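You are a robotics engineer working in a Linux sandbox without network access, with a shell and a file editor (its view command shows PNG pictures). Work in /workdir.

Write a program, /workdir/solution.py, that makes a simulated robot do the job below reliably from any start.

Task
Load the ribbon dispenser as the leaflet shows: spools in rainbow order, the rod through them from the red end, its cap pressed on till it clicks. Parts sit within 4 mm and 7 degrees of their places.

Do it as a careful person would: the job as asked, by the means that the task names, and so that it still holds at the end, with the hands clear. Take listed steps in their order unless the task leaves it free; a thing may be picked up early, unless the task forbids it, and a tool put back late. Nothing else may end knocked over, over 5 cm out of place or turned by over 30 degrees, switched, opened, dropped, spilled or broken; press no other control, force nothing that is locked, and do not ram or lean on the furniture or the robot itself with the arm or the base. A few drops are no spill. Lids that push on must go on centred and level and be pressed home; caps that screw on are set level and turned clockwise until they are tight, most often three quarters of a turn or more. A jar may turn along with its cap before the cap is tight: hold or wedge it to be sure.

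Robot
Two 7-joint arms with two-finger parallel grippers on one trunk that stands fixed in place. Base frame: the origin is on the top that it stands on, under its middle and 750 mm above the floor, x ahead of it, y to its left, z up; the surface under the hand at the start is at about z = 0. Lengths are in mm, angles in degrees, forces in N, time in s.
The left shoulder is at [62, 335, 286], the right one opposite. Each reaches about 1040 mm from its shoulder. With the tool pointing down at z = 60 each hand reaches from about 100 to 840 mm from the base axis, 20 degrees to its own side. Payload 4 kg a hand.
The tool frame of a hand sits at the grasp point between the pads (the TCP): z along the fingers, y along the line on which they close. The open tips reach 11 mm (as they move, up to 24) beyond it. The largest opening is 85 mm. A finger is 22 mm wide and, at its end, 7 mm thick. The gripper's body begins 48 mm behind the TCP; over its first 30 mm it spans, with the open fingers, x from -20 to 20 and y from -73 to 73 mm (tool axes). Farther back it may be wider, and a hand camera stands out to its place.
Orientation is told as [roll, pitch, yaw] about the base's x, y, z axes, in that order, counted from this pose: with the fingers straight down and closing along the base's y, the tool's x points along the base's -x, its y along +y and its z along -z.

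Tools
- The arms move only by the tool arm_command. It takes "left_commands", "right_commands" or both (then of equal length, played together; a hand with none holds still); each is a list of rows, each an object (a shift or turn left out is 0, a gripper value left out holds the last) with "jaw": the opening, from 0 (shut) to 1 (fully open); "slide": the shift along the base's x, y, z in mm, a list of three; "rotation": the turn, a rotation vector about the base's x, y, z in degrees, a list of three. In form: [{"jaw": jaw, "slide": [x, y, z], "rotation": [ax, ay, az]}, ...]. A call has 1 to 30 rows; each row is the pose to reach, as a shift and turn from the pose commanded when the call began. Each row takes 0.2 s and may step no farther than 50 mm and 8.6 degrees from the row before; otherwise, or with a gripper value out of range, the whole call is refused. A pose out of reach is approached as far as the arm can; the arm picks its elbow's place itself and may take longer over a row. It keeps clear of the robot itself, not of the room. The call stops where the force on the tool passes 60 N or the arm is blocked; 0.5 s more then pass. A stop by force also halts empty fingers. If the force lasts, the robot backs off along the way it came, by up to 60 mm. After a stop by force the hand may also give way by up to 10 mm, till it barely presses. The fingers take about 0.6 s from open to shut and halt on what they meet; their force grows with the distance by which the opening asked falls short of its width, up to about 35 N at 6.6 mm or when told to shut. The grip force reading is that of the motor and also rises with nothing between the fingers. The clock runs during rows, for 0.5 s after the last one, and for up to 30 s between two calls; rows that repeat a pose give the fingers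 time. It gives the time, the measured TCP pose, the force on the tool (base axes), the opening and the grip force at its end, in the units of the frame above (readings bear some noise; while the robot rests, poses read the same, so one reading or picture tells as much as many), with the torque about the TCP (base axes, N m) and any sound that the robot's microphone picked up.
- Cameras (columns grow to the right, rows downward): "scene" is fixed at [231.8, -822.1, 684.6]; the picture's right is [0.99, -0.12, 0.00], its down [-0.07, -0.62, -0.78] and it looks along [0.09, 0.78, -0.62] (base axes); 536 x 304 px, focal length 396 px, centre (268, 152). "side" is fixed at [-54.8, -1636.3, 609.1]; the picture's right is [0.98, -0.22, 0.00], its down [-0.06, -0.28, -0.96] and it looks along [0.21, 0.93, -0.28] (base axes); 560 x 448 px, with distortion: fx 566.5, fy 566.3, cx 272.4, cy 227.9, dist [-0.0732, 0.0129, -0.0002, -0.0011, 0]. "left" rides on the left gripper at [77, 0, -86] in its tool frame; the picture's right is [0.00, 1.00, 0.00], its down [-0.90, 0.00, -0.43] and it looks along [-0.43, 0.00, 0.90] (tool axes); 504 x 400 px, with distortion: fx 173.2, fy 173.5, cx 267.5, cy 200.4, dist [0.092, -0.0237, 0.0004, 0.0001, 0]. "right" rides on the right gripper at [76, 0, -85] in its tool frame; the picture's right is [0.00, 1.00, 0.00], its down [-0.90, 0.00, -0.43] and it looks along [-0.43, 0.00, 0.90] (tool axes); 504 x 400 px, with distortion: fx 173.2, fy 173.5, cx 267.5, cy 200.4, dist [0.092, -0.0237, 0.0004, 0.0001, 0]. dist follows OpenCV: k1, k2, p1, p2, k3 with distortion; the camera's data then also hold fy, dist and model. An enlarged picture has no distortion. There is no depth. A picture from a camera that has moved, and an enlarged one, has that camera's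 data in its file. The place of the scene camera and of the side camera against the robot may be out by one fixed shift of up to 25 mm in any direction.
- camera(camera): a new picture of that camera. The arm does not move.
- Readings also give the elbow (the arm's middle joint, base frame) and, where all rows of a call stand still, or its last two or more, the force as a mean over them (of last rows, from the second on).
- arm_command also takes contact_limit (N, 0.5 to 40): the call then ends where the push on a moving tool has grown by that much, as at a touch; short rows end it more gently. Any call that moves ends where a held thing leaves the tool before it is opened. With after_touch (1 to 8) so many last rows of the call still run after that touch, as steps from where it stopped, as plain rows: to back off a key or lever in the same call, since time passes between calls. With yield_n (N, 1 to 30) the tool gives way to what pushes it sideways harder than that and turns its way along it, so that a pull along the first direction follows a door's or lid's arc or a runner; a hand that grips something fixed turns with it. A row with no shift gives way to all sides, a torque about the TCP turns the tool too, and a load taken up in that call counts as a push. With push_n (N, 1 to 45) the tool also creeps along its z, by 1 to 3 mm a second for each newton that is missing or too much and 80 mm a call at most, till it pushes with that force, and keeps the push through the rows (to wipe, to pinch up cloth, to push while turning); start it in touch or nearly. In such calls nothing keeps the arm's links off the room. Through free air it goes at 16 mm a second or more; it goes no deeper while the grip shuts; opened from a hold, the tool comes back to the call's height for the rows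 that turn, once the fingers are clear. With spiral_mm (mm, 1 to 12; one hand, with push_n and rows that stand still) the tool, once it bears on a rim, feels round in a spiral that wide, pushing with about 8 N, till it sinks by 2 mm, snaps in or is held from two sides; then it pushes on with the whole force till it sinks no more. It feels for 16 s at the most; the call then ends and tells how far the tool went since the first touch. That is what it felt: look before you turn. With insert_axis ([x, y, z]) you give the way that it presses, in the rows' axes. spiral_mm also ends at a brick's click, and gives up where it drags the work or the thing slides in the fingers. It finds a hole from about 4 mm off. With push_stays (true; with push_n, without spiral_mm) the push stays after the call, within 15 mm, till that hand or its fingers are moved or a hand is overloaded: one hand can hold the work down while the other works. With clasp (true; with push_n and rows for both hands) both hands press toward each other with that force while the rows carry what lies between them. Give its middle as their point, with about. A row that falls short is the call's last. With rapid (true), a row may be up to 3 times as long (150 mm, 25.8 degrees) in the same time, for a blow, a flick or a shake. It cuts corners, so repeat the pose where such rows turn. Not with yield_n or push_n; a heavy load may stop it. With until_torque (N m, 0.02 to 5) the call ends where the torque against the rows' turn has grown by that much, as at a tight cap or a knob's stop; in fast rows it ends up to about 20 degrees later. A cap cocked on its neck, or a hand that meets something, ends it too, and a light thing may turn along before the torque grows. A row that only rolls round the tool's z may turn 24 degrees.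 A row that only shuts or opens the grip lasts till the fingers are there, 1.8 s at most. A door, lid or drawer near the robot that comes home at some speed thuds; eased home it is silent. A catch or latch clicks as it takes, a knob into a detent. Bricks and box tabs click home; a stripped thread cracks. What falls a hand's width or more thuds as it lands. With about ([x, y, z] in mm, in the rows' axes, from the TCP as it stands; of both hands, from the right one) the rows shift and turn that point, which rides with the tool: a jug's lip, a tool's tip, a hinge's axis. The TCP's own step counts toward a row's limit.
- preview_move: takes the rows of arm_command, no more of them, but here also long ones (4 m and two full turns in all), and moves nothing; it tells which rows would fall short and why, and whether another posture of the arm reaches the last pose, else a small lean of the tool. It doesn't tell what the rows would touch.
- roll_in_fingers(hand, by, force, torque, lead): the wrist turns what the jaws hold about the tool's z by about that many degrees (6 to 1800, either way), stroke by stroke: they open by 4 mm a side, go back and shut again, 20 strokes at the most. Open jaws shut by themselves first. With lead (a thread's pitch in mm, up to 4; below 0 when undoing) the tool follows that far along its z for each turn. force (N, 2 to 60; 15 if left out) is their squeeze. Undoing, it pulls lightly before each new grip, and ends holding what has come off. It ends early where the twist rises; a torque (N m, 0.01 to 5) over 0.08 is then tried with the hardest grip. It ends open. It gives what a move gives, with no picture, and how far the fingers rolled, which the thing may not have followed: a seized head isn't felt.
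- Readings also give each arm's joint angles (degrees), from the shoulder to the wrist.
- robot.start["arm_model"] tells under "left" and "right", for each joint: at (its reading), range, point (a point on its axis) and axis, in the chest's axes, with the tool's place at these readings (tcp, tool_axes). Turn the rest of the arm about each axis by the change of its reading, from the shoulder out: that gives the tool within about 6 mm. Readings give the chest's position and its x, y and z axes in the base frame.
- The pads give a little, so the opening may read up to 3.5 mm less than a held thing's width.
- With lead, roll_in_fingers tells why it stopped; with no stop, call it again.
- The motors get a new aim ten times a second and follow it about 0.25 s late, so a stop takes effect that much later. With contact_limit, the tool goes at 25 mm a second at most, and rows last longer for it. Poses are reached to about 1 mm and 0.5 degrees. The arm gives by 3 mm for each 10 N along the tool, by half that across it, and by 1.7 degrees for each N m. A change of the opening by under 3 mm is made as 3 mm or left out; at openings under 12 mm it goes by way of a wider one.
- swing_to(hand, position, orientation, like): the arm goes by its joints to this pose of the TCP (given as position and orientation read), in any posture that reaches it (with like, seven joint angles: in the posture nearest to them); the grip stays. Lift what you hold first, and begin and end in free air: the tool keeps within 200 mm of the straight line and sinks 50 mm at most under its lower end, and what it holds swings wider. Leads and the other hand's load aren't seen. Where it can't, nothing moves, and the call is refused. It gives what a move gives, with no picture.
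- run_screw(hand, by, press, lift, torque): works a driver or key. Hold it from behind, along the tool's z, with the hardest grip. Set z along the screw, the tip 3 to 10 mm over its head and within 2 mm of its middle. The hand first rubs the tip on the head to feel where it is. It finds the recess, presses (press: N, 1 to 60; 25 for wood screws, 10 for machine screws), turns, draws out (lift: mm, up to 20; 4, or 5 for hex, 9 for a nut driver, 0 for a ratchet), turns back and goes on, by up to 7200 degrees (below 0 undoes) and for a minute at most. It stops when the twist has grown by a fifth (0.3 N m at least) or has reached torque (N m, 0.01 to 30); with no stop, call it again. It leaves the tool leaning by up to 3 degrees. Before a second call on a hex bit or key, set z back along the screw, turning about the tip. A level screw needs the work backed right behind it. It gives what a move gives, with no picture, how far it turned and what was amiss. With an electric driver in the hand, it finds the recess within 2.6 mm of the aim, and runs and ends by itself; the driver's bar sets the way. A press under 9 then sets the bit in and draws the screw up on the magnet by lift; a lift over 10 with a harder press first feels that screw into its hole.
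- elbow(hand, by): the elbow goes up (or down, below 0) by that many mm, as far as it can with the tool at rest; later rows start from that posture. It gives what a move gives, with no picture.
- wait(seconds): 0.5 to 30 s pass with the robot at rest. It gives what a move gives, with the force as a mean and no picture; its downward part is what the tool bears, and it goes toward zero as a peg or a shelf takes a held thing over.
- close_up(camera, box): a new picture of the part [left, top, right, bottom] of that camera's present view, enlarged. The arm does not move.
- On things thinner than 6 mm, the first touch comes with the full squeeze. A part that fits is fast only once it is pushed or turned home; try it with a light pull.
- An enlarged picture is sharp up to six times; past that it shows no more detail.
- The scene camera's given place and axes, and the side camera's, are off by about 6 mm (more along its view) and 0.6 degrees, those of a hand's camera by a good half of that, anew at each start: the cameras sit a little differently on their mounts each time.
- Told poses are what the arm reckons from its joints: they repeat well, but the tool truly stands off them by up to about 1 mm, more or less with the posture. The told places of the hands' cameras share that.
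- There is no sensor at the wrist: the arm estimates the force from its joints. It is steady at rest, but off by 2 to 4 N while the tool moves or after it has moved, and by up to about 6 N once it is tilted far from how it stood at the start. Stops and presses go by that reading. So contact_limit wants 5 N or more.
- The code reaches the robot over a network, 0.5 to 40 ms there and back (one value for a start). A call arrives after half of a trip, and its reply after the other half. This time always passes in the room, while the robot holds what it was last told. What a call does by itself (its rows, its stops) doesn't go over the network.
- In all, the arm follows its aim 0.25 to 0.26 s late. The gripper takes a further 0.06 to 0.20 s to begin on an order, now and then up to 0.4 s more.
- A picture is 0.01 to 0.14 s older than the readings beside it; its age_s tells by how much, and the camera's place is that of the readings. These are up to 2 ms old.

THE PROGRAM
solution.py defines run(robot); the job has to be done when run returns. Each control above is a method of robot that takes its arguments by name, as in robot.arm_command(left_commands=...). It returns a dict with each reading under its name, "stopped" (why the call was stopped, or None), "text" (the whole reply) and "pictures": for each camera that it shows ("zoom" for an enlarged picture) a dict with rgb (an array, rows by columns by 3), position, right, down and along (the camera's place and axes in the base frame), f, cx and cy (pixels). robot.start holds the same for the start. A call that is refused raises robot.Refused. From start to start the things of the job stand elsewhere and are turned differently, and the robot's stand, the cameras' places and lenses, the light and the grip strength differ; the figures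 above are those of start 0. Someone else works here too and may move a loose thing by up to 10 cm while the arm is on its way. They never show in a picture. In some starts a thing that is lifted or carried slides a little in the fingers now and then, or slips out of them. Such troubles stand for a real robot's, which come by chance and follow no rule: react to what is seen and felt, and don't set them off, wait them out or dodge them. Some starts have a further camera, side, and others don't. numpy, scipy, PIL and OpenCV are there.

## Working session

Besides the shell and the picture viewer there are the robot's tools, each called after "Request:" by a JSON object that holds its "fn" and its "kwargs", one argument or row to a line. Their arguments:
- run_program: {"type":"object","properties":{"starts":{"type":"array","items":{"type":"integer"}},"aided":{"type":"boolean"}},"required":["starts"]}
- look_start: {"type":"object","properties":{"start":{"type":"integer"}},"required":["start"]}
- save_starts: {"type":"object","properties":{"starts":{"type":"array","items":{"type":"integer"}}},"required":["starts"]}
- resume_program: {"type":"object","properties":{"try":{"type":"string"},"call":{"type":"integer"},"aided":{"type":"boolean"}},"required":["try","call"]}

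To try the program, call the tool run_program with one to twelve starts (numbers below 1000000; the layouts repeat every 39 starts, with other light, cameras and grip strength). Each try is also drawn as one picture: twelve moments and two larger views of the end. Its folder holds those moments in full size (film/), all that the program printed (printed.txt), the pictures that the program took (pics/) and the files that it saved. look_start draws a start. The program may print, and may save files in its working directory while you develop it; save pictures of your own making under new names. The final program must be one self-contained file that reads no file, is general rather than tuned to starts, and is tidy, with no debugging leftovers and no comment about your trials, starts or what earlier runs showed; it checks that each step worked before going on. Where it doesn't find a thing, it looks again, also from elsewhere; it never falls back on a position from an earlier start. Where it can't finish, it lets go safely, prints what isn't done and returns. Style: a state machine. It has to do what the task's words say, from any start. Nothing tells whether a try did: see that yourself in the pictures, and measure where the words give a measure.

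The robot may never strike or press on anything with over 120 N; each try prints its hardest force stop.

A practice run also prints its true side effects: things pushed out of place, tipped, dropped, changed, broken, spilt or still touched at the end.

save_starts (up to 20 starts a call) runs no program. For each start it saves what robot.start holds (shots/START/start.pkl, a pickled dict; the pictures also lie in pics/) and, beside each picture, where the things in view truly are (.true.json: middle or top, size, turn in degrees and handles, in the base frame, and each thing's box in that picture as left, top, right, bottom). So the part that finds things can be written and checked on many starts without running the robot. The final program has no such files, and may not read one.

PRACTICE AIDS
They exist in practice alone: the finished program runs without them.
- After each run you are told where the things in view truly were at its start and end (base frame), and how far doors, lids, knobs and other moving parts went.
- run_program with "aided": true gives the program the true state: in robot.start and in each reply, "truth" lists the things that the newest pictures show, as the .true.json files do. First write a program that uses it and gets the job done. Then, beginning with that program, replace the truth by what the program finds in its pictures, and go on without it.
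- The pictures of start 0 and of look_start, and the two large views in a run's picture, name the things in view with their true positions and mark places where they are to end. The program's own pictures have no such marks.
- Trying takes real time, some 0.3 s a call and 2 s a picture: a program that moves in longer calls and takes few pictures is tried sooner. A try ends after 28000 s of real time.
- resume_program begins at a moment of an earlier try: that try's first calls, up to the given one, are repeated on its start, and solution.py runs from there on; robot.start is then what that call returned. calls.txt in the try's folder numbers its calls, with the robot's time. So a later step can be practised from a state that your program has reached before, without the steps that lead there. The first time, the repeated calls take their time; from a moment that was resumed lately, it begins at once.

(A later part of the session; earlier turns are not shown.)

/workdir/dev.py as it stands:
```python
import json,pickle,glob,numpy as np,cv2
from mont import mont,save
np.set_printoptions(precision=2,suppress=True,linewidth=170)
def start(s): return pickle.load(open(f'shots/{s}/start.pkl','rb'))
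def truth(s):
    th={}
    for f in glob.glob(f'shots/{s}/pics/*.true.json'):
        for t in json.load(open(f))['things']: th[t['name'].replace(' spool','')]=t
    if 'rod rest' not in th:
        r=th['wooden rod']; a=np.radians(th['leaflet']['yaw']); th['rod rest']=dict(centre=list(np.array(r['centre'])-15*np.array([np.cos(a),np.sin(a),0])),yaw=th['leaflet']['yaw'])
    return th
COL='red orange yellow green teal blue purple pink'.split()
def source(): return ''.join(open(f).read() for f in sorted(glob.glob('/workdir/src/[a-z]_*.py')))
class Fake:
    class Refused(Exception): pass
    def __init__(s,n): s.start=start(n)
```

```bash
cd /workdir && cat src/g_tactics.py src/d_arms.py
```

```text
# --------------------------------------------------------- grasps and routes

STEPS = (*RAINBOW, "rod", "cap")
WIDTHS = {"dispenser": 80.0, "rod": 24.0, "cap": 24.0, **dict.fromkeys(RAINBOW, 50.0)}
OPEN_BY, LOOSEN_BY = 20.0, 12.0  # how much wider than a thing the jaws take it and leave it
HOVER = 65.0
EASY, HARD = 7.0, 24.0  # costs; past the latter, a part or the dispenser is better moved first
ROD_TRAVEL = ROD_TIP - KNOB_HALF + 20  # from just before the first hole to its home
ROD_STAGES = (240, 210, 175, 140, 110, 80, 55, 32, 10, -1.5)
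CAP_TRAVEL = 30.0
GIVE = 0.7  # mm for each newton by which two arms give when they press on one another

Grasp = namedtuple("Grasp", "load cost")


def round_grasp(name, tilt, side, past_axis, past_middle, cost, sense=1):
    """A grasp across a round thing, by fingers that are tilted so far from its axis.

    Their tips reach so far past its axis and past its middle. The side puts the camera
    towards the nearer end or away from it; the sense tells which end is the nearer.
    """
    sin, cos, tip = np.sin(np.radians(tilt)), np.cos(np.radians(tilt)), finger_reach(WIDTHS[name])
    axis, across = np.array([side * sin, 0, -cos]), np.array([side * cos, 0, sin])
    centre = ((tip * sin + FINGER_HALF * abs(cos) - past_axis) * across
              - (tip * cos + FINGER_HALF * sin - past_middle) * axis)
    return Grasp(Thing(name, aimed(centre, sense * axis, Y)), cost)


def dispenser_grasp(along, lean, sense):
    """A grasp across the dispenser's width, so far from its middle, with a leaning hand."""
    rotation = turn(lean * Y) @ turn(90 * (1 - sense) * Z) @ TOOL_DOWN
    tips = np.array([along, 0, 11 + FINGER_HALF * abs(rotation[2, 0])])
    tool = make_pose(tips - finger_reach(WIDTHS["dispenser"]) * rotation[:, 2], rotation)
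    return Grasp(Thing("dispenser", np.linalg.inv(tool)), (along / 30) ** 2 + abs(lean) / 15)


@lru_cache(maxsize=None)
def grasps(name):
    if name == "dispenser":
        return [dispenser_grasp(*way) for way in product((0, -35, 35), (0, -25, 25), (1, -1))]
    if name == "rod":
        return [round_grasp(name, tilt, side, 10, past_middle, cost + (side < 0), -1)
                for tilt, past_middle, cost in ((90, 8, 0), (60, 8, 0), (105, 2, 3))
                for side in (1, -1)]
    if name == "cap":
        return [round_grasp(name, tilt, side, past_axis, 7.5, cost, sense)
                for tilt, side, past_axis, cost, sense in
                ((45, 1, 17, 0, 1), (60, 1, 17, 1, 1), (30, 1, 17, 1, 1), (45, -1, 17, 4, 1),
                 (45, 1, 10, 11, 1), (75, 1, 10, 12, 1), (45, 1, 10, 11, -1), (45, -1, 10, 12, -1))]
    return [round_grasp(name, tilt, side, past_axis, 9.3, cost) for tilt, side, past_axis, cost in
            ((60, 1, 11.7, 0), (45, 1, 11.7, 1), (45, -1, 11.7, 2), (30, -1, 11.7, 4),
             (90, 1, 9, 6), (60, 1, 6.5, 8))]


def jaws(name, wider):
    """The balls of a hand that is shut on a thing, and of the same hand opened."""
    fingers = hand_filling(WIDTHS[name] + 3)
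    return np.vstack([fingers[fingers[:, 3] < 15], hand_filling(min(WIDTHS[name] + wider, FULL_GAP))])


def holds(load, pose, slant):
    """Tool poses, with costs, that put a round load at a pose with jaws so nearly level."""
    found = []
    for sense in (1, -1)[:1 + (load.name in RAINBOW)]:
        level = aimed(pose[:3, 3], sense * pose[:3, 2], np.cross(Z, pose[:3, 2]) + 0.005 * X)
        for roll in range(0, 360, 15):
            tool = level @ make_pose(rotation=turn(roll * Z)) @ np.linalg.inv(load.pose)
            askew = abs(angle(tool[:3, 1], Z) - 90)
            if askew < slant and tool[2, 2] < -0.2:
                found.append((tool, (askew / 22) ** 2))
    return found


def upward(tool):
    """The steepest way out from between the jaws."""
    return unit(Z - tool[:3, 1] * tool[2, 1])


def tool_for(tool, load, pose):
    """The tool's pose that takes its load to a pose, a round load with the least turn."""
    if load.name != "dispenser":
        now = tool @ load.pose
        back = load.name in RAINBOW and now[:3, 2] @ pose[:3, 2] < 0
        pose = aimed(pose[:3, 3], pose[:3, 2] * (-1 if back else 1), now[:3, 0])
    return pose @ np.linalg.inv(load.pose)


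def release_rise(tool, name):
    """How far above its seat a spool is let go, so that the fingers stay over the walls."""
    hand = placed_balls(tool, jaws(name, LOOSEN_BY))
    return max(5.0, WALL_HEIGHT + 4 - (hand[:, 2] - hand[:, 3]).min())


def crossing(arm, pose):
    """The cost of working so far over on the other arm's side, where it fences that arm in."""
    own, other = (np.linalg.norm(pose[:2, 3] - side.chain.shoulder[:2]) for side in (arm, arm.other))
    return max(own - other - 100, 0) / 20


def resting(name, spot):
    """The poses in which a part may be laid on the table at a spot, the steadiest first."""
    if name == "rod":
        return [aimed(spot + 12 * Z, axis, Z) for axis in circle(1, -8 / ROD_TIP, 12)]
    half, ways = (CAP_HALF, 2) if name == "cap" else (SPOOL_HALF, 1)
    return ([aimed(spot + half * Z, up) for up in (Z, -Z)[:ways]]
            + [aimed(spot + radius_of(name) * Z, axis) for axis in circle(1, 0, 8)[:4 * ways]])


class Tactics:
    """Works out by which routes the arms can take each part and bring it home."""

    def __init__(self, room, arms):
        self.room, self.arms, self.planner = room, arms, Planner(room, arms)

    def home(self, name):
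        return self.room.things["dispenser"].pose @ HOMES[name]

    def picks(self, arm, ways, pose):
        """Options for taking, or leaving, a part at a pose by one of these grasps."""
        name = ways[0].load.name
        routes = [route_by(tool, HOVER * upward(tool), 0, cost=cost + way.cost, load=way.load)
                  for way in ways for tool, cost in holds(way.load, pose, 35 if name == "rod" else 10)]
        return self.planner.options(arm, routes, jaws(name, OPEN_BY), self.room.others(name))

    def seatings(self, arm, load):
        routes = []
        for tool, cost in holds(load, self.home(load.name), 10):
            rise = release_rise(tool, load.name)
            if rise < 13:
                routes.append(route_by(tool, HOVER * Z, rise * Z, cost=cost, load=load))
        return self.planner.options(arm, routes, jaws(load.name, LOOSEN_BY),
                                    self.room.others(load.name))

    def rod_fits(self, pose, *ignored):
        rod = placed_balls(pose, ROD.filling)[None]
        return self.room.gaps(rod, self.room.others("rod", *ignored), MAST)[:, 1:].min() > 2

    def threadings(self, arm, load):
        home = self.home("rod")
        back = -ROD_TRAVEL * home[:3, 2]
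        routes = [route_by(tool, back + 45 * Z, back, 0, HOVER * upward(tool),
                           cost=cost + crossing(arm, shifted(home, back)), load=load)
                  for tool, cost in holds(load, home, 50)
                  if self.rod_fits(shifted(home, back), "dispenser")]
        return self.planner.options(arm, routes, jaws("rod", OPEN_BY), self.room.others("rod"))

    def pressings(self, arm, load, other_balls=None):
        home = self.home("cap")
        back = CAP_TRAVEL * home[:3, 2]
        extra = crossing(arm, home) + crossing(arm.other, self.home("rod"))
        routes = [route_by(tool, back + HOVER * Z, back, 0, cost=cost + extra, load=load)
                  for tool, cost in holds(load, home, 50)]
        return self.planner.options(arm, routes, jaws("cap", OPEN_BY),
                                    self.room.others("cap", "rod"), other_balls)

    def cappings(self, arm, load):
        """Pairs of options, for pressing the cap on and for holding the knob meanwhile."""
        pairs = []
        if self.pressings(arm, load):
            for brace in self.picks(arm.other, grasps("rod"), self.home("rod"))[::4]:
                postures = np.array([brace.posture, brace.last])
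                body = arm.other.body(postures, jaws("rod", OPEN_BY)).reshape(-1, 4)
                pairs += [(press._replace(cost=press.cost + brace.cost), brace)
                          for press in self.pressings(arm, load, body)[:1]]
                if len(pairs) == 3:
                    break
        return sorted(pairs, key=lambda pair: pair[0].cost)

    def fittings(self, arm, load):
        if load.name == "cap":
            return [press for press, _ in self.cappings(arm, load)]
        return self.threadings(arm, load) if load.name == "rod" else self.seatings(arm, load)

    def fetchings(self, name):
        """Options for taking a part; those that cannot bring it home in one go cost more."""
        options = []
        for arm, grasp in product(self.arms, grasps(name)):
            picks = self.picks(arm, [grasp], self.room.things[name].pose)
            if picks:
                fittings = self.fittings(arm, grasp.load)
                for pick in picks:
                    onward = [fit.cost + travel(pick.posture, fit.posture) for fit in fittings]
                    options += dearer([pick], min([*onward, HARD + EASY]))
        return best_first(options)

    def free_spots(self):
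        """Places with room round them, the nearest to the middle of the arms' reach first."""
        spots = lattice(range(120, 640, 65), range(-390, 391, 65), (0,))
        gaps = self.room.gaps(np.pad(spots + 20 * Z, ((0, 0), (0, 1)))[:, None], self.room.others(), MAST)
        spots = spots[(gaps[:, 1:].min(axis=1) >= 50) & self.room.on_table(spots)]
        return spots[np.argsort(np.linalg.norm(spots - 330 * X, axis=1))]

    def set_downs(self, arm, for_good=False):
        """Options for laying a load down, if need be where it can be taken anew and fitted."""
        name, best, least = arm.load.name, [], np.inf
        takers = [(taker, [Grasp(grasp.load, grasp.cost + fit.cost) for grasp in grasps(name)
                           for fit in self.fittings(taker, grasp.load)[:1]])
                  for taker in self.arms if not for_good]
        enough = EASY + min((way.cost for _, ways in takers for way in ways), default=np.inf)
        rows = zip(*(resting(name, spot) for spot in self.free_spots()[:16]))
        poses = [pose for row in rows for pose in row if name != "rod" or self.rod_fits(pose)]
        for drop in (1, 8, 18):
            for rank, pose in enumerate(poses):
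                options = self.picks(arm, [Grasp(arm.load, 0)], shifted(pose, drop * Z))
                onward = min((pick.cost for taker, ways in takers if options and ways
                              for pick in self.picks(taker, ways, pose)), default=10 * HARD)
                if options and onward < least:
                    best, least = options, onward
                if least < enough + rank / 5:
                    break
            if best:
                break
        return best

    def effort(self, site, steps):
        """The cost of doing these steps with the dispenser at a site; infinite if one can't be done."""
        future, total = Tactics(self.room.imagined(), self.arms), 0.0
        future.room.put("dispenser", site)
        for name in steps:
            least = np.inf
            for grasp, arm in product(grasps(name), self.arms):
                if least > EASY:
                    options = dearer(future.fittings(arm, grasp.load), grasp.cost)
                    least = min([least, *(option.cost for option in options)])
            total += least
            if np.isinf(total):
                break
            future.room.fit(name, HOMES[name])
        return total

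    def sites(self):
        """Free places for the dispenser: near, and with both ends in easy reach, first."""
        now = self.room.things["dispenser"].pose
        spots, yaws = lattice(range(150, 601, 25), range(-300, 301, 25), (0,)), np.arange(-90, 91, 15)
        sites = np.concatenate([make_pose(spots, turn(yaw * Z) @ now[:3, :3]) for yaw in yaws])
        space = np.vstack([DISPENSER.filling, balls(lattice((-160, 160, 190), (0,), (60,)), 35),
                           balls(lattice(range(-420, -160, 30), (0,), (50,)), 10)])
        gaps = self.room.gaps(placed_balls(sites, space),
                              self.room.others("dispenser", *self.room.fitted),
                              np.vstack([MAST, *(arm.chain.column for arm in self.arms)]))
        ends = placed(sites, [-400 * X, -135 * X, 150 * X])
        strain = [(((np.linalg.norm(ends[..., :2] - np.array(
            [arm.chain.shoulder, arm.chain.shoulder, arm.other.chain.shoulder])[:, :2], axis=2)
            - 480) / 200) ** 4).sum(axis=1) for arm in self.arms]
        costs = (np.min(strain, axis=0) + np.linalg.norm(sites[:, :3, 3] - now[:3, 3], axis=1) / 80
                 + np.abs(yaws).repeat(len(spots)) / 40 + np.exp(-gaps[:, 1:] / 25).sum(axis=1))
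        free = (gaps[:, 1:].min(axis=1) > 8) & self.room.on_table(sites[:, :3, 3])
        return sites[free][np.argsort(costs[free])]

    def carryings(self, site):
        """Options for taking the dispenser by its width and carrying it level to a site."""
        now, options = self.room.things["dispenser"].pose, []
        things = self.room.others("dispenser", *self.room.fitted)
        for lift in (15 * Z, 50 * Z):
            way = [now, shifted(now, lift), shifted(site, lift), site]
            stops = stops_along([Route(way, 0, None)], 14)[0]
            gaps = self.room.gaps(placed_balls(stops, DISPENSER.filling), things,
                                  np.vstack([MAST, *(arm.chain.column for arm in self.arms)]))
            if np.all(gaps >= np.minimum(np.minimum(gaps[0], gaps[-1]) - 3, 8)):
                way = np.array([shifted(now, HOVER * Z), *way, shifted(site, HOVER * Z)])
                routes = [Route(way @ np.linalg.inv(grasp.load.pose), grasp.cost, grasp.load)
                          for grasp in grasps("dispenser")]
                for arm in self.arms:
                    options += self.planner.options(arm, routes, hand_filling(FULL_GAP), things)
                break
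        return best_first(options)

    def relocations(self, steps, effort):
        """Options for carrying the dispenser to where the steps take less than this effort."""
        tried, options = [self.room.things["dispenser"].pose], []
        for site in self.sites():
            if all(distance(site, other) + 3 * angle(site[:3, 0], other[:3, 0]) > 60 for other in tried):
                tried.append(site)
                carryings = self.carryings(site)
                there = self.effort(site, steps) if carryings else np.inf
                if there < effort:
                    options += dearer(carryings[:5], 2 * there + len(tried) / 4)
                if len(tried) > (25 if options else 50) or (options and there < EASY * len(steps)):
                    break
        return best_first(options)


# ---------------------------------------------------------------------- arms

TOOL_DOWN = np.diag([-1.0, 1.0, -1.0])
FULL_GAP, FINGER_HALF = 85.0, 11.0
MAST = np.vstack([balls(lattice((0,), (0,), (20, 60, 100)), 48),
                  balls(lattice((-90, -45, 0, 15), (0,), (130,)), 42),
                  balls(135 * Z + np.outer(range(40, 760, 40), (-0.255, 0, 0.967)), 28),
                  balls((-190, 0, 880), 130)])


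def finger_reach(gap):
    """How far the fingertips stand beyond the TCP at an opening."""
    return np.sqrt(57.5 ** 2 - (gap / 2 - 5.5) ** 2) - 33


@lru_cache(maxsize=None)
def hand_balls(gap):
    """Balls that fill the fingers, the gripper, its camera and the wrist, in the tool frame."""
    half, tip = gap / 2, finger_reach(gap)
    knuckle = np.array([0, half + 8, tip - 43])
    finger = np.vstack([
        balls(lattice((-8, 0, 8), (half + 3.3,), tip - np.array([3, 10, 18, 27])), 3.6),
        balls(lattice((-2, 2), (half + 7,), tip - np.array([12, 21, 30])), 6.5),
        balls(np.linspace((0, half + 22, tip - 48), (0, 45 + half / 3, -78), 3), 15),
        balls(lattice((-9, 9), (0,), (0,)) + knuckle, 10), balls((0, 30, -75), 21)])
    body = np.vstack([balls(lattice((0,), (-10, 10), (-70,)), 23), balls((0, 0, -105), 39),
                      balls(lattice((0,), (0,), range(-135, -320, -35)), 46),
                      balls(lattice((83,), (-8, 8), (-99,)), 23), balls((55, 0, -115), 18),
                      balls(lattice((58,), (-25, 0, 25), (-154,)), 29),
                      balls(lattice((-38,), (0,), (-92, -112)), 20)])
    return np.vstack([finger, finger * (1, -1, 1, 1), body])


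def placed_balls(pose, filling):
    centres = placed(pose, filling[:, :3])
    return np.concatenate([centres, np.broadcast_to(filling[:, 3:], (*centres.shape[:-1], 1))], -1)


def ball_gaps(sets, others):
    """For each set of balls, the gap to the nearest of the other balls."""
    flat = sets.reshape(-1, 4)
    gaps = [(cdist(batch[:, :3], others[:, :3]) - others[:, 3]).min(axis=1) - batch[:, 3]
            for batch in np.array_split(flat, len(flat) * len(others) // 100_000 + 1)]
    return np.concatenate(gaps).reshape(len(sets), -1).min(axis=1)


class Chain:
    """The kinematics of one arm, for stacks of postures."""

    def __init__(self, model, chest):
        self.told, self.limits = np.array(model["at"]), np.array(model["range"]).T
        self.points = placed(chest, [*model["point"], model["tcp"]])
        self.axes = unit(np.array(model["axis"]) @ chest[:3, :3].T)
        self.tool = Rotation.from_matrix(chest[:3, :3] @ np.array(model["tool_axes"]).T).as_matrix()
        (pose,), (joints,), (axes,) = self.forward(np.zeros((1, 7)))
        self.signs, self.upright = np.sign(axes[:, 1] + axes[:, 2]), pose[:3, :3]
        self.shoulder = np.array([*joints[0, :2], joints[1, 2]])
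        self.lengths = np.diff([*joints[1::2, 2], pose[2, 3]])
        self.column = balls(np.linspace(self.shoulder * (1, 1, 0.05), self.shoulder, 8), 50)

    def forward(self, postures):
        """The tool's poses, and the joints' places and axes."""
        change = np.radians(postures - self.told)[..., None, None]
        rotation = np.tile(np.eye(3), (len(postures), 1, 1))
        point, joints, axes = np.tile(self.points[0], (len(postures), 1)), [], []
        for j, axis in enumerate(self.axes):
            joints.append(point)
            axes.append(rotation @ axis)
            cross = np.cross(np.eye(3), axis)
            rotation = rotation @ (np.eye(3) + np.sin(change[:, j]) * cross
                                   + (1 - np.cos(change[:, j])) * (cross @ cross))
            point = point + rotation @ (self.points[j + 1] - self.points[j])
        return make_pose(point, rotation @ self.tool), np.stack(joints, 1), np.stack(axes, 1)

    def follow(self, postures, poses, steps=4):
        """The nearest postures that give the poses, and which of them get there."""
        for _ in range(steps):
            now, joints, axes = self.forward(postures)
            twist = np.cross(now[:, :3, :3], poses[:, :3, :3], axis=1).sum(axis=2) / 2
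            miss = np.hstack([(poses - now)[:, :3, 3] / 300, twist])
            effect = np.concatenate([np.cross(axes, now[:, None, :3, 3] - joints) / 300, axes], 2)
            square = effect.transpose(0, 2, 1) @ effect + 1e-3 * np.eye(6)
            postures = postures + np.degrees(effect @ np.linalg.solve(square, miss[..., None]))[..., 0]
        return postures, np.linalg.norm(miss, axis=1) < 0.01

    def solve(self, poses):
        """Postures for the poses: their pose's index, their elbow's swivel, their angles."""
        upper, fore, hand = self.lengths
        swivels = np.arange(-80, 81, 20)
        index, swivel = np.repeat(np.arange(len(poses)), len(swivels)), np.tile(swivels, len(poses))
        reach = poses[index, :3, 3] - hand * poses[index, :3, 2] - self.shoulder
        span = np.linalg.norm(reach, axis=1, keepdims=True).clip(upper - fore + 1, upper + fore - 1)
        along = (upper ** 2 - fore ** 2 + span ** 2) / (2 * span)
        side = unit(np.cross(Z, reach))
        lean = np.radians(swivel)[:, None]
        out = np.cos(lean) * np.cross(unit(reach), side) + np.sin(lean) * side
        first = unit(along * unit(reach) + np.sqrt(upper ** 2 - along ** 2) * out)
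        second = unit(reach - upper * first)
        hinge = unit(np.cross(first, second))
        frames = [np.stack([np.cross(hinge, z), hinge, z], axis=2) for z in (first, second)]
        wrist = frames[1].transpose(0, 2, 1) @ poses[index, :3, :3] @ self.upright.T
        bend = np.degrees(np.arccos((first * second).sum(axis=1, keepdims=True).clip(-1, 1)))
        postures = np.vstack([np.hstack([a, bend, b]) for a, b in
                              product(self.ball_joint(frames[0]), self.ball_joint(wrist))])
        postures = (postures * self.signs + 180) % 360 - 180
        fit = self.leeway(postures).min(axis=1) > 3
        return np.tile(index, 4)[fit], np.tile(swivel, 4)[fit], postures[fit]

    @staticmethod
    def ball_joint(r):
        """Both sets of turns about z, y and z that make each rotation."""
        turns = np.degrees(np.column_stack([np.arctan2(r[:, 1, 2], r[:, 0, 2]),
                                            np.arccos(r[:, 2, 2].clip(-1, 1)),
                                            np.arctan2(r[:, 2, 1], -r[:, 2, 0])]))
        return turns, turns * (1, -1, 1) + (180, 0, 180)

    def leeway(self, postures):
        return np.minimum(postures - self.limits[0], self.limits[1] - postures)

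    def link_balls(self, joints):
        """Balls along the upper arm and the forearm."""
        share = np.linspace(0, 1, 8)[1:, None]
        centres = np.concatenate([joints[:, a, None] * (1 - share) + joints[:, b, None] * share
                                  for a, b in ((1, 3), (3, 5))], axis=1)
        return np.concatenate([centres, np.full((*centres.shape[:2], 1), 52.0)], axis=2)


class Arm:
    """One arm: its readings, what it holds, and its plain moves."""

    def __init__(self, robot, name):
        self.robot, self.name, self.other, self.lens = robot, name, None, Lens()
        start = robot.start
        chest = make_pose(start["chest position"], np.array(start["chest axes"]).T)
        self.chain = Chain(start["arm_model"][name], chest)
        self.read(start)
        self.mount = np.linalg.inv(self.pose) @ camera_pose(start["pictures"][name])
        self.load = None   # the held thing, with its pose in the tool frame
        self.claim = None  # the balls of the space that it needs while it may not be sent away

    def read(self, reply):
        tilt = Rotation.from_euler("xyz", reply[f"{self.name}_orientation"], degrees=True)
        self.pose = make_pose(reply[f"{self.name}_position"], tilt.as_matrix() @ TOOL_DOWN)
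        self.posture = np.array(reply[f"{self.name}_joint angles"], float)
        self.force = np.array(reply[f"{self.name}_force"], float)
        self.gap = float(np.clip(reply[f"{self.name}_finger_gap"], 0, FULL_GAP))

    def take_in(self, reply):
        self.read(reply)
        self.other.read(reply)
        return reply

    @property
    def carried(self):
        return Thing(self.load.name, self.pose @ self.load.pose)

    def hold(self, pose):
        """Notes where the load is now."""
        self.load = Thing(self.load.name, np.linalg.inv(self.pose) @ pose)

    def filling(self):
        """The balls of the hand and of its load, in the tool frame."""
        return hand_filling(self.gap, self.load)

    def body(self, postures=None, filling=None):
        """The balls of the links and the hand, for each posture."""
        poses, joints, _ = self.chain.forward(self.posture[None] if postures is None else postures)
        hands = placed_balls(poses, self.filling() if filling is None else filling)
        return np.concatenate([self.chain.link_balls(joints), hands], axis=1)

    def command(self, rows, **limits):
        return self.take_in(self.robot.arm_command(**{f"{self.name}_commands": rows}, **limits))

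    def glide(self, pose, step=30.0, **limits):
        """Moves the tool straight to a pose and returns the reply."""
        shift, twist = difference(self.pose, pose)
        count = int(min(max(np.linalg.norm(shift) / step, np.linalg.norm(twist) / 6), 28)) + 1
        shares = [*(np.arange(count) + 1) / count, 1.0]
        return self.command([{"slide": (shift * share).tolist(), "rotation": (twist * share).tolist()}
                             for share in shares], **limits)

    def move(self, *poses, **limits):
        """Moves the tool straight to each pose in turn; it is not meant to touch anything."""
        for pose in poses:
            stopped = self.glide(pose, **limits)["stopped"]
            if stopped or distance(self.pose, pose) > 8:
                raise Setback(stopped or f"the {self.name} hand fell short")

    def set_gap(self, gap):
        self.command([{"jaw": float(np.clip(gap / FULL_GAP, 0, 1))}] * 2)

    def swing(self, posture):
        pose = self.chain.forward(posture[None])[0][0]
        tilt = Rotation.from_matrix(pose[:3, :3] @ TOOL_DOWN).as_euler("xyz", degrees=True)
        return self.take_in(self.robot.swing_to(hand=self.name, position=pose[:3, 3].tolist(),
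                                                orientation=tilt.tolist(), like=posture.tolist()))


def hand_filling(gap, load=None):
    hand = hand_balls(round(gap))
    return hand if load is None else np.vstack([hand, placed_balls(load.pose, load.shape.filling)])
```

```bash
cd /workdir && cat src/e_planner.py; cat x_log.py rp.py lg build.sh mont.py
```

```text
# ------------------------------------------------------------------ the room

class Room:
    """The things found so far, and the ground that was seen to be bare table.

    Where no bare table was seen, something unknown stands: a low thing if the patch
    is small, else one of any height.
    """
    CELL, CORNER, CELLS, LOW = 10.0, np.array([-400.0, -1000.0]), (170, 190), 170.0

    def __init__(self):
        self.things = {}
        self.lost = set()  # things that are no longer where they were last seen
        self.fitted = {}   # the poses, in the dispenser's frame, of the parts that sit in it
        self.stood = [np.zeros(3)]  # places where things have stood, so surely on the table
        self.spots = grid(self.CORNER, self.CELLS, self.CELL)
        self.bare = np.zeros(self.CELLS, bool)
        self.margins = np.zeros((*self.CELLS, 2), np.float32)

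    def others(self, *names):
        return [thing for name, thing in self.things.items()
                if name not in names and name not in self.lost]

    def knows(self, name):
        return name in self.things and name not in self.lost

    def put(self, name, pose):
        """Notes where a thing is; what sits in the dispenser moves along with it."""
        if name not in self.things:
            self.stood.append(pose[:3, 3])
        self.things[name] = Thing(name, pose)
        self.lost.discard(name)
        self.fitted.pop(name, None)
        if name == "dispenser":
            self.things.update({part: Thing(part, pose @ seat) for part, seat in self.fitted.items()})

    def fit(self, name, seat):
        self.put(name, self.things["dispenser"].pose @ seat)
        self.fitted[name] = seat

    def lose(self, name):
        self.lost.add(name)
        self.fitted.pop(name, None)

    def travel_left(self, rod):
        """How far a rod has yet to go, if its tip is in the dispenser; else None."""
        if "dispenser" not in self.things:
            return None
        knob, tip = local(self.things["dispenser"].pose, placed(rod.pose, [0 * Z, ROD_TIP * Z]))
        threaded = tip[0] > max(-END_OUTSIDE, knob[0]) and np.hypot(tip[1], tip[2] - HOLE_HEIGHT) < 9
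        return HOMES["rod"][0, 3] - knob[0] if threaded else None

    def lodged(self, name):
        """Whether a part sticks in the dispenser, so that it is where the dispenser is."""
        if name == "rod":
            return self.travel_left(self.things[name]) is not None
        return name in RAINBOW and distance(self.things[name].pose,
                                            self.things["dispenser"].pose @ HOMES[name]) < 2 * PERCH

    def imagined(self):
        """A copy in which things can be moved for planning."""
        room = copy(self)
        room.things, room.lost, room.fitted = dict(self.things), set(self.lost), dict(self.fitted)
        return room

    def remove(self, name):
        self.things.pop(name, None)
        self.fitted.pop(name, None)

    def on_table(self, spots):
        return inside_hull(np.array(self.stood), spots, 0)

    def clear(self, cells):
        """Notes cells as free of anything unknown."""
        self.bare |= cells
        free = ndimage.binary_opening(self.bare, np.ones((3, 3)))
        for thing in self.things.values():
            free |= thing.distances(self.spots + 8 * Z) < (10 if thing.name == "leaflet" else 25)
        patches = ndimage.label(~ndimage.binary_closing(free, np.ones((3, 3))))[0]
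        areas = np.bincount(patches.ravel())[patches]
        for level, largest in enumerate((12, 250)):
            free = (patches == 0) | (areas <= largest)
            self.margins[..., level] = self.CELL * (ndimage.distance_transform_edt(free)
                                                    - ndimage.distance_transform_edt(~free))

    def margin(self, points):
        """How far points lie from low unknown things, and from tall ones."""
        cells = (points[..., :2] - self.CORNER) / self.CELL
        return np.moveaxis(lookup(self.margins, cells[..., ::-1]), -1, 0)

    def unknown_gaps(self, centres, radii):
        low, tall = self.margin(centres)
        return np.minimum(np.maximum(low, centres[..., 2] - self.LOW), tall) - radii - 5

    def gaps(self, sets, things, robot_balls):
        """For each set of balls, its gaps to the table, the unknown, the robot and each thing."""
        centres, radii = sets[..., :3], sets[..., 3]
        gaps = [(centres[..., 2] - radii).min(axis=1), self.unknown_gaps(centres, radii).min(axis=1),
                ball_gaps(sets, robot_balls) - 12]
        for thing in things:
            corners = placed(thing.pose, thing.shape.corners)
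            near = centres[..., 2] - radii < corners[:, 2].max() + 50
            spread = radii[near][:, None] + 50
            near[near] = np.all((centres[near] > corners.min(axis=0) - spread)
                                & (centres[near] < corners.max(axis=0) + spread), axis=1)
            each = np.full(radii.shape, 50.0)
            each[near] = thing.distances(centres[near]) - radii[near]
            gaps.append(each.min(axis=1))
        return np.column_stack(gaps)


# ------------------------------------------------------------------ planning

# A route is a few tool poses that are joined by straight moves, with the load that
# it is meant for. An option holds an arm's postures for the first and the last pose.
Route = namedtuple("Route", "poses cost load")
Option = namedtuple("Option", "cost arm route posture last")


def route_by(pose, *shifts, cost=0.0, load=None):
    """The route through a pose shifted in each of these ways, or to the pose alone."""
    return Route([shifted(pose, shift) for shift in shifts or (0,)], cost, load)


def travel(start, end):
    """The cost of going from one posture to another."""
    return np.abs(end - start).max(axis=-1) / 70


def best_first(options):
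    return sorted(options, key=lambda option: option.cost + travel(option.arm.posture, option.posture))


def dearer(options, extra):
    return [option._replace(cost=option.cost + extra) for option in options]


def stops_along(routes, spacing):
    """The same number of poses along each route, about that far apart."""
    keys = np.array([route.poses for route in routes]).swapaxes(0, 1)
    stops = [keys[0]]
    for a, b in zip(keys, keys[1:]):
        shift = b[:, :3, 3] - a[:, :3, 3]
        twist = Rotation.from_matrix(b[:, :3, :3] @ a[:, :3, :3].swapaxes(1, 2)).as_rotvec(degrees=True)
        count = int(np.linalg.norm(np.hstack([shift, 3 * twist]), axis=1).max() / spacing) + 1
        stops += [make_pose(a[:, :3, 3] + shift * share, turn(twist * share) @ a[:, :3, :3])
                  for share in (np.arange(count) + 1) / count]
    return np.stack(stops, axis=1)


class Planner:
    """Chooses postures for routes, and leads the arms there without touching anything."""
    BERTHS = 22.0, 9.0  # how far a path keeps from things: by choice, and at the least

    def __init__(self, room, arms):
        self.room, self.arms, self.rng = room, arms, np.random.default_rng(0)
        self.trodden = {arm: arm.posture[None] for arm in arms}  # postures on the latest paths

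    @staticmethod
    def robot_around(arm, other_balls=None):
        """The balls of the robot that an arm has to keep clear of."""
        parts = MAST, arm.other.chain.column, arm.other.claim, other_balls
        return np.vstack([part for part in parts if part is not None])

    def options(self, arm, routes, filling, things, other_balls=None):
        """The routes that a hand of this filling can go, each in its best postures, best first."""
        if not routes:
            return []
        around = self.robot_around(arm, other_balls)
        hands = placed_balls(stops_along(routes, 14), filling)
        gaps = self.room.gaps(hands.reshape(len(routes), -1, 4), things,
                              np.vstack([around, arm.chain.column]))
        costs = ([route.cost for route in routes] + 3 * np.exp(-gaps[:, 1:3] / 30).sum(axis=1)
                 + 4 * np.exp(-gaps[:, 3:].clip(-9) / 6).sum(axis=1))
        free = np.flatnonzero(gaps.min(axis=1) > 0.3)
        if not len(free):
            return []
        stops = stops_along([routes[i] for i in free], 60)
        index, swivel, postures = arm.chain.solve(stops[:, 0])
        strain, first = np.zeros(len(index)), None
        for k in range(stops.shape[1]):
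            if not len(index):
                return []
            postures, fine = arm.chain.follow(postures, stops[index, k])
            first = postures if first is None else first
            leeway = arm.chain.leeway(postures)
            links = arm.chain.link_balls(arm.chain.forward(postures)[1])
            gaps = self.room.gaps(links, things, around).clip(-9)
            straight = np.abs(postures[:, 1::2])
            strain = np.maximum(strain, 4 * np.exp(-leeway.clip(0) / 10).sum(axis=1)
                                + 3 * np.exp(-straight / 12).sum(axis=1)
                                + 3 * np.exp(-gaps[:, :3] / 30).sum(axis=1))
            fine &= (leeway.min(axis=1) > 7) & (gaps.min(axis=1) > 5) & (straight[:, 1] > 15)
            index, swivel, postures, first, strain = (
                part[fine] for part in (index, swivel, postures, first, strain))
        total = costs[free[index]] + strain + (swivel / 45) ** 2
        return [Option(total[i], arm, routes[free[index[i]]], first[i], postures[i])
                for i in np.argsort(total + travel(arm.posture, first))[:40]]

    def gaps(self, arm, postures, around):
        """The gaps of a whole arm in each posture, the last one to the arm itself."""
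        body = arm.body(postures)
        upper, hand = body[:, :5], body[:, 14:]
        own = np.linalg.norm(upper[:, :, None, :3] - hand[:, None, :, :3], axis=3) - hand[:, None, :, 3]
        own = np.minimum(own.min(axis=(1, 2)) - 52, ball_gaps(body[:, 7:], arm.chain.column))
        return np.column_stack([self.room.gaps(body, self.room.others(), around), own])

    @staticmethod
    def between(start, end):
        return np.linspace(start, end, int(np.abs(end - start).max() / 2.5) + 3)

    def waypoints(self, arm, ends):
        """Postures that a path may lead through: above either end, strewn between, or trodden."""
        poses = arm.chain.forward(ends)[0]
        points, raised = [], ends
        for rise in range(50, 251, 50):
            raised, fine = arm.chain.follow(raised, shifted(poses, rise * Z))
            points.append(raised[fine])
        anchors = np.vstack([ends, *points])
        picks = anchors[self.rng.integers(len(anchors), size=(2, 240))]
        share = self.rng.uniform(size=(240, 7))
        noise = self.rng.normal(size=(240, 7)) * self.rng.uniform(3, 40, (240, 1))
        strewn = picks[0] * share + picks[1] * (1 - share) + noise
        points = np.vstack([*points, strewn, self.trodden[arm]])
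        return points[(arm.chain.leeway(points).min(axis=1) > 9) & (points[:, 3] > 20)]

    def path(self, arm, goal, around):
        """Postures that lead to the goal by straight lines of the joints, or None."""
        paths = (self.path_with(berth, arm, goal, around) for berth in self.BERTHS)
        return next((path for path in paths if path is not None), None)

    def path_with(self, berth, arm, goal, around):
        ends = np.array([arm.posture, goal])
        end_gaps, end_places = self.gaps(arm, ends, around), arm.chain.forward(ends)[0][:, :3, 3]

        def passable(postures):
            """Near either end the arm may be as close to things as it is there."""
            away = cdist(arm.chain.forward(postures)[0][:, :3, 3], end_places)
            needed = (end_gaps - 4 + 0.12 * away[..., None]).min(axis=1).clip(None, berth)
            return np.all(self.gaps(arm, postures, around) >= needed, axis=1)

        if end_gaps[1, 2] < 0:
            return None
        if passable(self.between(*ends)).all():
            return ends
        points = self.waypoints(arm, ends)
        points = np.vstack([ends, points[passable(points)]])
        heights = arm.chain.forward(points)[0][:, 2, 3].clip(250) - 250
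        lengths = (cdist(points, points, "chebyshev") + 0.3 * cdist(points, points) + 25
                   + 0.1 * (heights + heights[:, None]))
        checked = set()
        for _ in range(250):
            before = dijkstra(lengths, indices=1, return_predecessors=True)[1]
            if before[0] < 0:
                break
            chain = [0]
            while chain[-1] != 1:
                chain.append(before[chain[-1]])
            for a, b in zip(chain, chain[1:]):
                if (a, b) not in checked and not passable(self.between(points[a], points[b])).all():
                    lengths[a, b] = lengths[b, a] = np.inf
                    break
                checked.add((a, b))
            else:
                self.trodden[arm] = np.vstack([self.trodden[arm][-40:], points[chain[1:-1]]])
                return points[chain]
        return None

    def swing(self, arm, start, end):
        """Swings along one line of a path, in parts where the tool would stray or the arm refuses."""
        places = arm.chain.forward(self.between(start, end))[0][:, :3, 3]
        stray = np.linalg.norm(places - np.linspace(places[0], places[-1], len(places)), axis=1)
        short = np.abs(end - start).max() < 20
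        if short or (stray.max() < 130 and places[:, 2].min() > places[[0, -1], 2].min() - 25):
            try:
                reply = arm.swing(end)
            except arm.robot.Refused:
                reply = arm.glide(arm.chain.forward(end[None])[0][0]) if short else None
            if reply:
                if reply["stopped"]:
                    raise Setback(reply["stopped"])
                return
        self.swing(arm, start, (start + end) / 2)
        self.swing(arm, (start + end) / 2, end)

    def lead(self, arm, goal):
        """Leads an arm to a posture around the other arm; tells whether there was a way."""
        path = self.path(arm, goal, self.robot_around(arm, arm.other.body()[0]))
        for start, end in zip(path, path[1:]) if path is not None else ():
            if np.abs(end - start).max() > 0.5:
                self.swing(arm, start, end)
        return path is not None

    def make_way(self, arm, swept):
        """Takes an arm out of the space that the other one is about to sweep."""
        if arm.claim is not None or ball_gaps(arm.body(), swept)[0] > 50:
            return
        foot, routes = arm.chain.shoulder * (1, 1, 0), []
        for out, (reach, height, lean), roll in product(
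                circle(1, 0, 18), ((300, 200, 0), (300, 330, 0), (220, 280, -0.4), (420, 330, 0)),
                (-90, 0, 90)):
            pose = aimed(foot + out * reach + height * Z, out * lean - Z, turn(roll * Z) @ out)
            routes.append(route_by(pose, cost=angle(out, X + 0.6 * unit(foot)) / 20))
        rests = self.options(arm, routes, arm.filling(), self.room.others(), swept)
        for rest in rests[::4]:
            if self.lead(arm, rest.posture):
                return

    def shared_space(self):
        """The balls of the space over the dispenser, where an idle arm would fence the other in."""
        space = balls(lattice((-120, 0, 120), (0,), (80, 200)), 90)
        return [placed_balls(thing.pose, space) for thing in self.room.others() if thing.name == "dispenser"]

    def part_arms(self):
        """Takes the arms out of the shared space and well away from each other."""
        for arm in self.arms * 2:
            self.make_way(arm, np.vstack([arm.other.body()[0] + (0, 0, 0, 60), *self.shared_space()]))

    def reach(self, options):
        """Leads an arm to the start of the best option that it can get to, and returns that."""
        tried = []
        for option in options:
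            arm = option.arm
            if len(tried) == 8:
                break
            if any(arm is old.arm and travel(old.posture, option.posture) < 0.4 for old in tried):
                continue
            tried.append(option)
            path = self.path(arm, option.posture, self.robot_around(arm))
            if path is None:
                continue
            path = [*path, option.last]
            postures = np.vstack([self.between(a, b)[::-3] for a, b in zip(path, path[1:])])
            swept = arm.body(postures).reshape(-1, 4)
            for space in (self.shared_space(), []):
                self.make_way(arm.other, np.vstack([swept[swept[:, 3] > 14], *space]))
            if self.lead(arm, option.posture):
                return option
        raise NoWay("no arm has a free way there")

    def reach_both(self, first, second):
        """Leads both arms to their options, in an order that fences neither of them in."""
        for one, other in ((first, second), (second, first)):
            one.arm.claim = other.arm.claim = None
            with suppress(NoWay):
                for option in (one, other):
                    self.reach([option])
                    option.arm.claim = option.arm.body()[0]
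                return
        raise NoWay("the arms are in each other's way")




# ---- dev only: logging
import pickle as _pk, time as _time, traceback as _tb, functools as _ft
np.set_printoptions(precision=1,suppress=True,linewidth=200)
_L=open('log.txt','w'); _S=dict(t=0,n=0,truth={},pic=None); _P=[]
def _log(*a): print(f"{_S['t']:6.1f} #{_S['n']}",*a,file=_L,flush=True)
class _Proxy:
    def __init__(s,r): s.r=r; s.start=r.start; s.Refused=r.Refused; _S['truth']=truth_things(r.start.get('truth',[])); _P.append(('start',r.start))
    def __getattr__(s,k):
        def f(**a):
            try: o=getattr(s.r,k)(**a)
            except s.Refused as e: _log('REFUSED',k,str(e)[:200]); _P.append(('refused',_S['n'],a)); raise
            _S['n']+=1; _S['t']=o.get('time_s',_S['t'])
            if 'truth' in o: _S['truth'].update(truth_things(o['truth'])); _S['raw']=o['truth']
            extra=[l for l in o['text'].split('\n') if any(w in l.lower() for w in('sound','click','thud','heard','slid','slip'))]
            if o['stopped'] or extra: _log('   !',k,(o['stopped'] or '')[:70],[e[:150] for e in extra],[np.array(o[h+'_force']) for h in('left','right')])
            _P.append((k,a,o)); return o
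        return f
def _err(name,pose):
    t=_S['truth'].get(name)
    if t is None: return ''
    k=0 if name=='dispenser' else 2
    return f"{(pose[:3,3]-t.position)}{angle(pose[:3,k],t.pose[:3,k]):.1f}"
def _wrap(cls,name,after):
    g=getattr(cls,name)
    @_ft.wraps(g)
    def f(s,*a,**k):
        r=g(s,*a,**k); after(s,r,*a); return r
    setattr(cls,name,f)
def _state(name):
    g=getattr(Job,name)
    @_ft.wraps(g)
    def f(s):
        if name not in('decide','arrange'): _log('STATE',name,s.part)
        if name not in('decide','survey','relocate'): _P.append(('snap',_S['n'],s.part,{n:t.pose for n,t in s.room.things.items()},dict(s.room.fitted),s.room.bare.copy(),[a.lens.__dict__.copy() for a in s.arms],dict(state=name,lost=set(s.room.lost),stood=list(s.room.stood),loads=[a.load and (a.load.name,a.load.pose) for a in s.arms],claims=[a.claim for a in s.arms],votes=s.eyes.label_votes,sightings=[tuple(x) for x in s.eyes.sightings],moves=dict(s.eyes.moves),inspected=set(s.inspected))))
        try: return g(s)
        except Setback as e: _log('SETBACK',e); raise
    setattr(Job,name,f)
for _n in [n for n in 'survey decide arrange search find_label inspect fetch set_down relocate seat aim thread brace press recover untangle give_up finish'.split() if hasattr(Job,n)]: _state(_n)
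_fo=fit_outline; _F=[]
def fit_outline(*a,**k):
    r=_fo(*a,**k); _S['fit']=r; _F.append((a[1],round(r.quality,2),r.count)); del _F[:-30]; return r
_wrap(Eyes,'notice',lambda s,r,p:_log('  look',' '.join(f"{n[:3]}:{distance(s.room.things[n].pose,_S['truth'][n].pose) if n in _S['truth'] else 0:.1f}" for n in sorted(s.confirmed)),'| lost',sorted(s.room.lost),'votes %.1f'%s.label_votes,'leaf'*('leaflet' in s.room.things)))
_wrap(Eyes,'lose',lambda s,r,n:_log('  LOSE',n,_F[-3:]))
_wrap(Eyes,'refer',lambda s,r,p:_log('  refer',_F[-1],placed(p.correction,s.room.things['dispenser'].position[None])[0]-s.room.things['dispenser'].position))
_ml=Arm.hold
def _hold(s,pose):
    old=s.carried.pose; _ml(s,pose); _log('  hold',_F[-2:],local(s.pose,pose[:3,3])-local(s.pose,old[:3,3]),'%.1f'%angle(old[:3,2],pose[:3,2]))
Arm.hold=_hold
_wrap(Eyes,'at_home',lambda s,r,p,n:r is not None and _log('  home?',n,r,_F[-1],local(s.room.things['dispenser'].pose,_S['fit'].pose[:3,3])-HOMES[n][:3,3]))
_wrap(Planner,'reach',lambda s,r,o:_log('  reach',r.arm.name,'%.1f'%r.cost,r.arm.pose[:3,3],r.arm.pose[:3,2]*10,'dq %.0f'%np.abs(r.arm.posture-r.posture).max()))
_wrap(Arm,'glide',lambda s,r,p,*a:(distance(s.pose,p)>1.2 or np.linalg.norm(difference(s.pose,p)[1])>.6) and _log('  glide off',s.pose[:3,3]-p[:3,3],difference(p,s.pose)[1]))
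_wrap(Job,'let_go',lambda s,r,a,*x:0); _lg=Job.let_go
def _let(s,a,*x):
    if s.part=='cap': _log('  let go',a.force)
    _lg(s,a,*x)
Job.let_go=_let
_wrap(Arm,'set_gap',lambda s,r,g:g==0 and _log('  grip %.1f'%s.gap))
def run(robot):
    t=_time.time(); job=None
    try:
        px=_Proxy(robot)
        if '_RES' in globals():
            px.start,c=_RES; _P[0]=('start',px.start); job=Job(px); job.arms[0].take_in(robot.start); _restore(job,c); _S['n0']=c[1]
            job.survey=getattr(job,c[7]['state'])
        else: job=Job(px)
        job.run()
    except Exception: _tb.print_exc(); _tb.print_exc(file=_L)
    _log('END wall %.0f'%(_time.time()-t),job and [a.lens.offset for a in job.arms]); _L.close()
    print('t=%.0f calls=%d wall=%.0f'%(_S['t'],_S['n'],_time.time()-t)); _pk.dump(_P,open('calls.pkl','wb'))
    import resource; print('peak MB',resource.getrusage(resource.RUSAGE_SELF).ru_maxrss//1024,resource.getrlimit(resource.RLIMIT_AS),resource.getrlimit(resource.RLIMIT_CPU),resource.getrlimit(resource.RLIMIT_DATA))
_wrap(Eyes,'rides_high',lambda s,r,p,n:r and _log('  ! RIDES HIGH',n))
# offline access to a recorded run
from dev import *
import re,sys,time
exec(source()); exec(open('devtools.py').read())
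class Rec:
    def __init__(s,run):
        P=pickle.load(open(f'runs/{run}/calls.pkl','rb')); s.start=P[0][1]; s.snaps=[c for c in P if c[0]=='snap']
        s.calls={}; n=0
        for c in P[1:]:
            if c[0] in('snap','refused'): continue
            n+=1
            s.calls[n]=c
        s.job=Job(s); s.arms=s.job.arms; s.eyes=s.job.eyes; s.room=s.job.room
    class Refused(Exception): pass
    def truth(s,n):
        T=truth_things(s.start.get('truth',[]))
        for k,c in s.calls.items():
            if k<=n: T.update(truth_things(c[2].get('truth',[])))
        return T
    def restore(s,n):
        c=([c for c in s.snaps if c[1]<=n] or s.snaps[:1])[-1]
        s.room.stood=[np.zeros(3)]+[p[:3,3] for p in s.snaps[0][3].values()]; _restore(s.job,c); s.at(n)
    def at(s,n):
        for k in sorted(s.calls):
            if k<=n and 'left_position' in s.calls[k][2]: s.arms[0].take_in(s.calls[k][2])
    def pic(s,n):
        k,a,o=s.calls[n]; s.at(n); arm=s.arms[a['camera']=='right']
        return Picture(o['pictures']['zoom' if k=='close_up' else a['camera']],arm.lens,s.eyes.robot_balls())
    def looks(s): return [n for n,c in s.calls.items() if c[0]=='camera']
def overlay(p,things,covers=(),k=2,extra=None):
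    im=cv2.resize(p.rgb,None,fx=k,fy=k,interpolation=cv2.INTER_CUBIC)
    for t in things:
        for q in traced(p,t,freedoms([X]),covers)[0]: cv2.circle(im,tuple(int(round(v)) for v in (q+.5)*k-.5),1,(0,255,255),-1)
    for q in (p.project(extra) if extra is not None else ()): cv2.circle(im,tuple(int(round(v)) for v in (q+.5)*k-.5),1,(255,0,255),-1)
    return im
#!/bin/bash
# lg RUN: the notable lines of a log
for r in "$@"; do echo "== $r"; grep -E "SETBACK|LOSE|  ! |STATE (search|find_label|set_down|relocate|give_up|finish)|home\? .* False|Error|END|line [0-9]" /workdir/runs/$r/log.txt | cut -c1-${W:-170} | head -${N:-25}; done
#!/bin/bash
# build.sh [extra files]: concatenates the parts into solution.py
cd /workdir; cat src/[a-z]_*.py "$@" > solution.py; python -c "import ast;ast.parse(open('solution.py').read())"; wc -l solution.py
import pickle,cv2,numpy as np,sys
def mont(ims,cols,scale=1):
    h=max(i.shape[0] for i in ims); w=max(i.shape[1] for i in ims)
    rows=(len(ims)+cols-1)//cols
    M=np.zeros((rows*h,cols*w,3),np.uint8)
    for k,i in enumerate(ims):
        M[(k//cols)*h:(k//cols)*h+i.shape[0],(k%cols)*w:(k%cols)*w+i.shape[1]]=i
    if scale!=1: M=cv2.resize(M,None,fx=scale,fy=scale,interpolation=cv2.INTER_CUBIC if scale>1 else cv2.INTER_AREA)
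    return M
def save(n,M): cv2.imwrite(n,M[:,:,::-1])
if __name__=='__main__':
    cam=sys.argv[1]; ss=[int(x) for x in sys.argv[3:]]
    ims=[]
    for s in ss:
        im=pickle.load(open(f'shots/{s}/start.pkl','rb'))['pictures'][cam]['rgb'].copy()
        cv2.putText(im,str(s),(5,20),0,0.7,(255,255,0),2); ims.append(im)
    save('tmp/m.png',mont(ims,int(sys.argv[2])))
```

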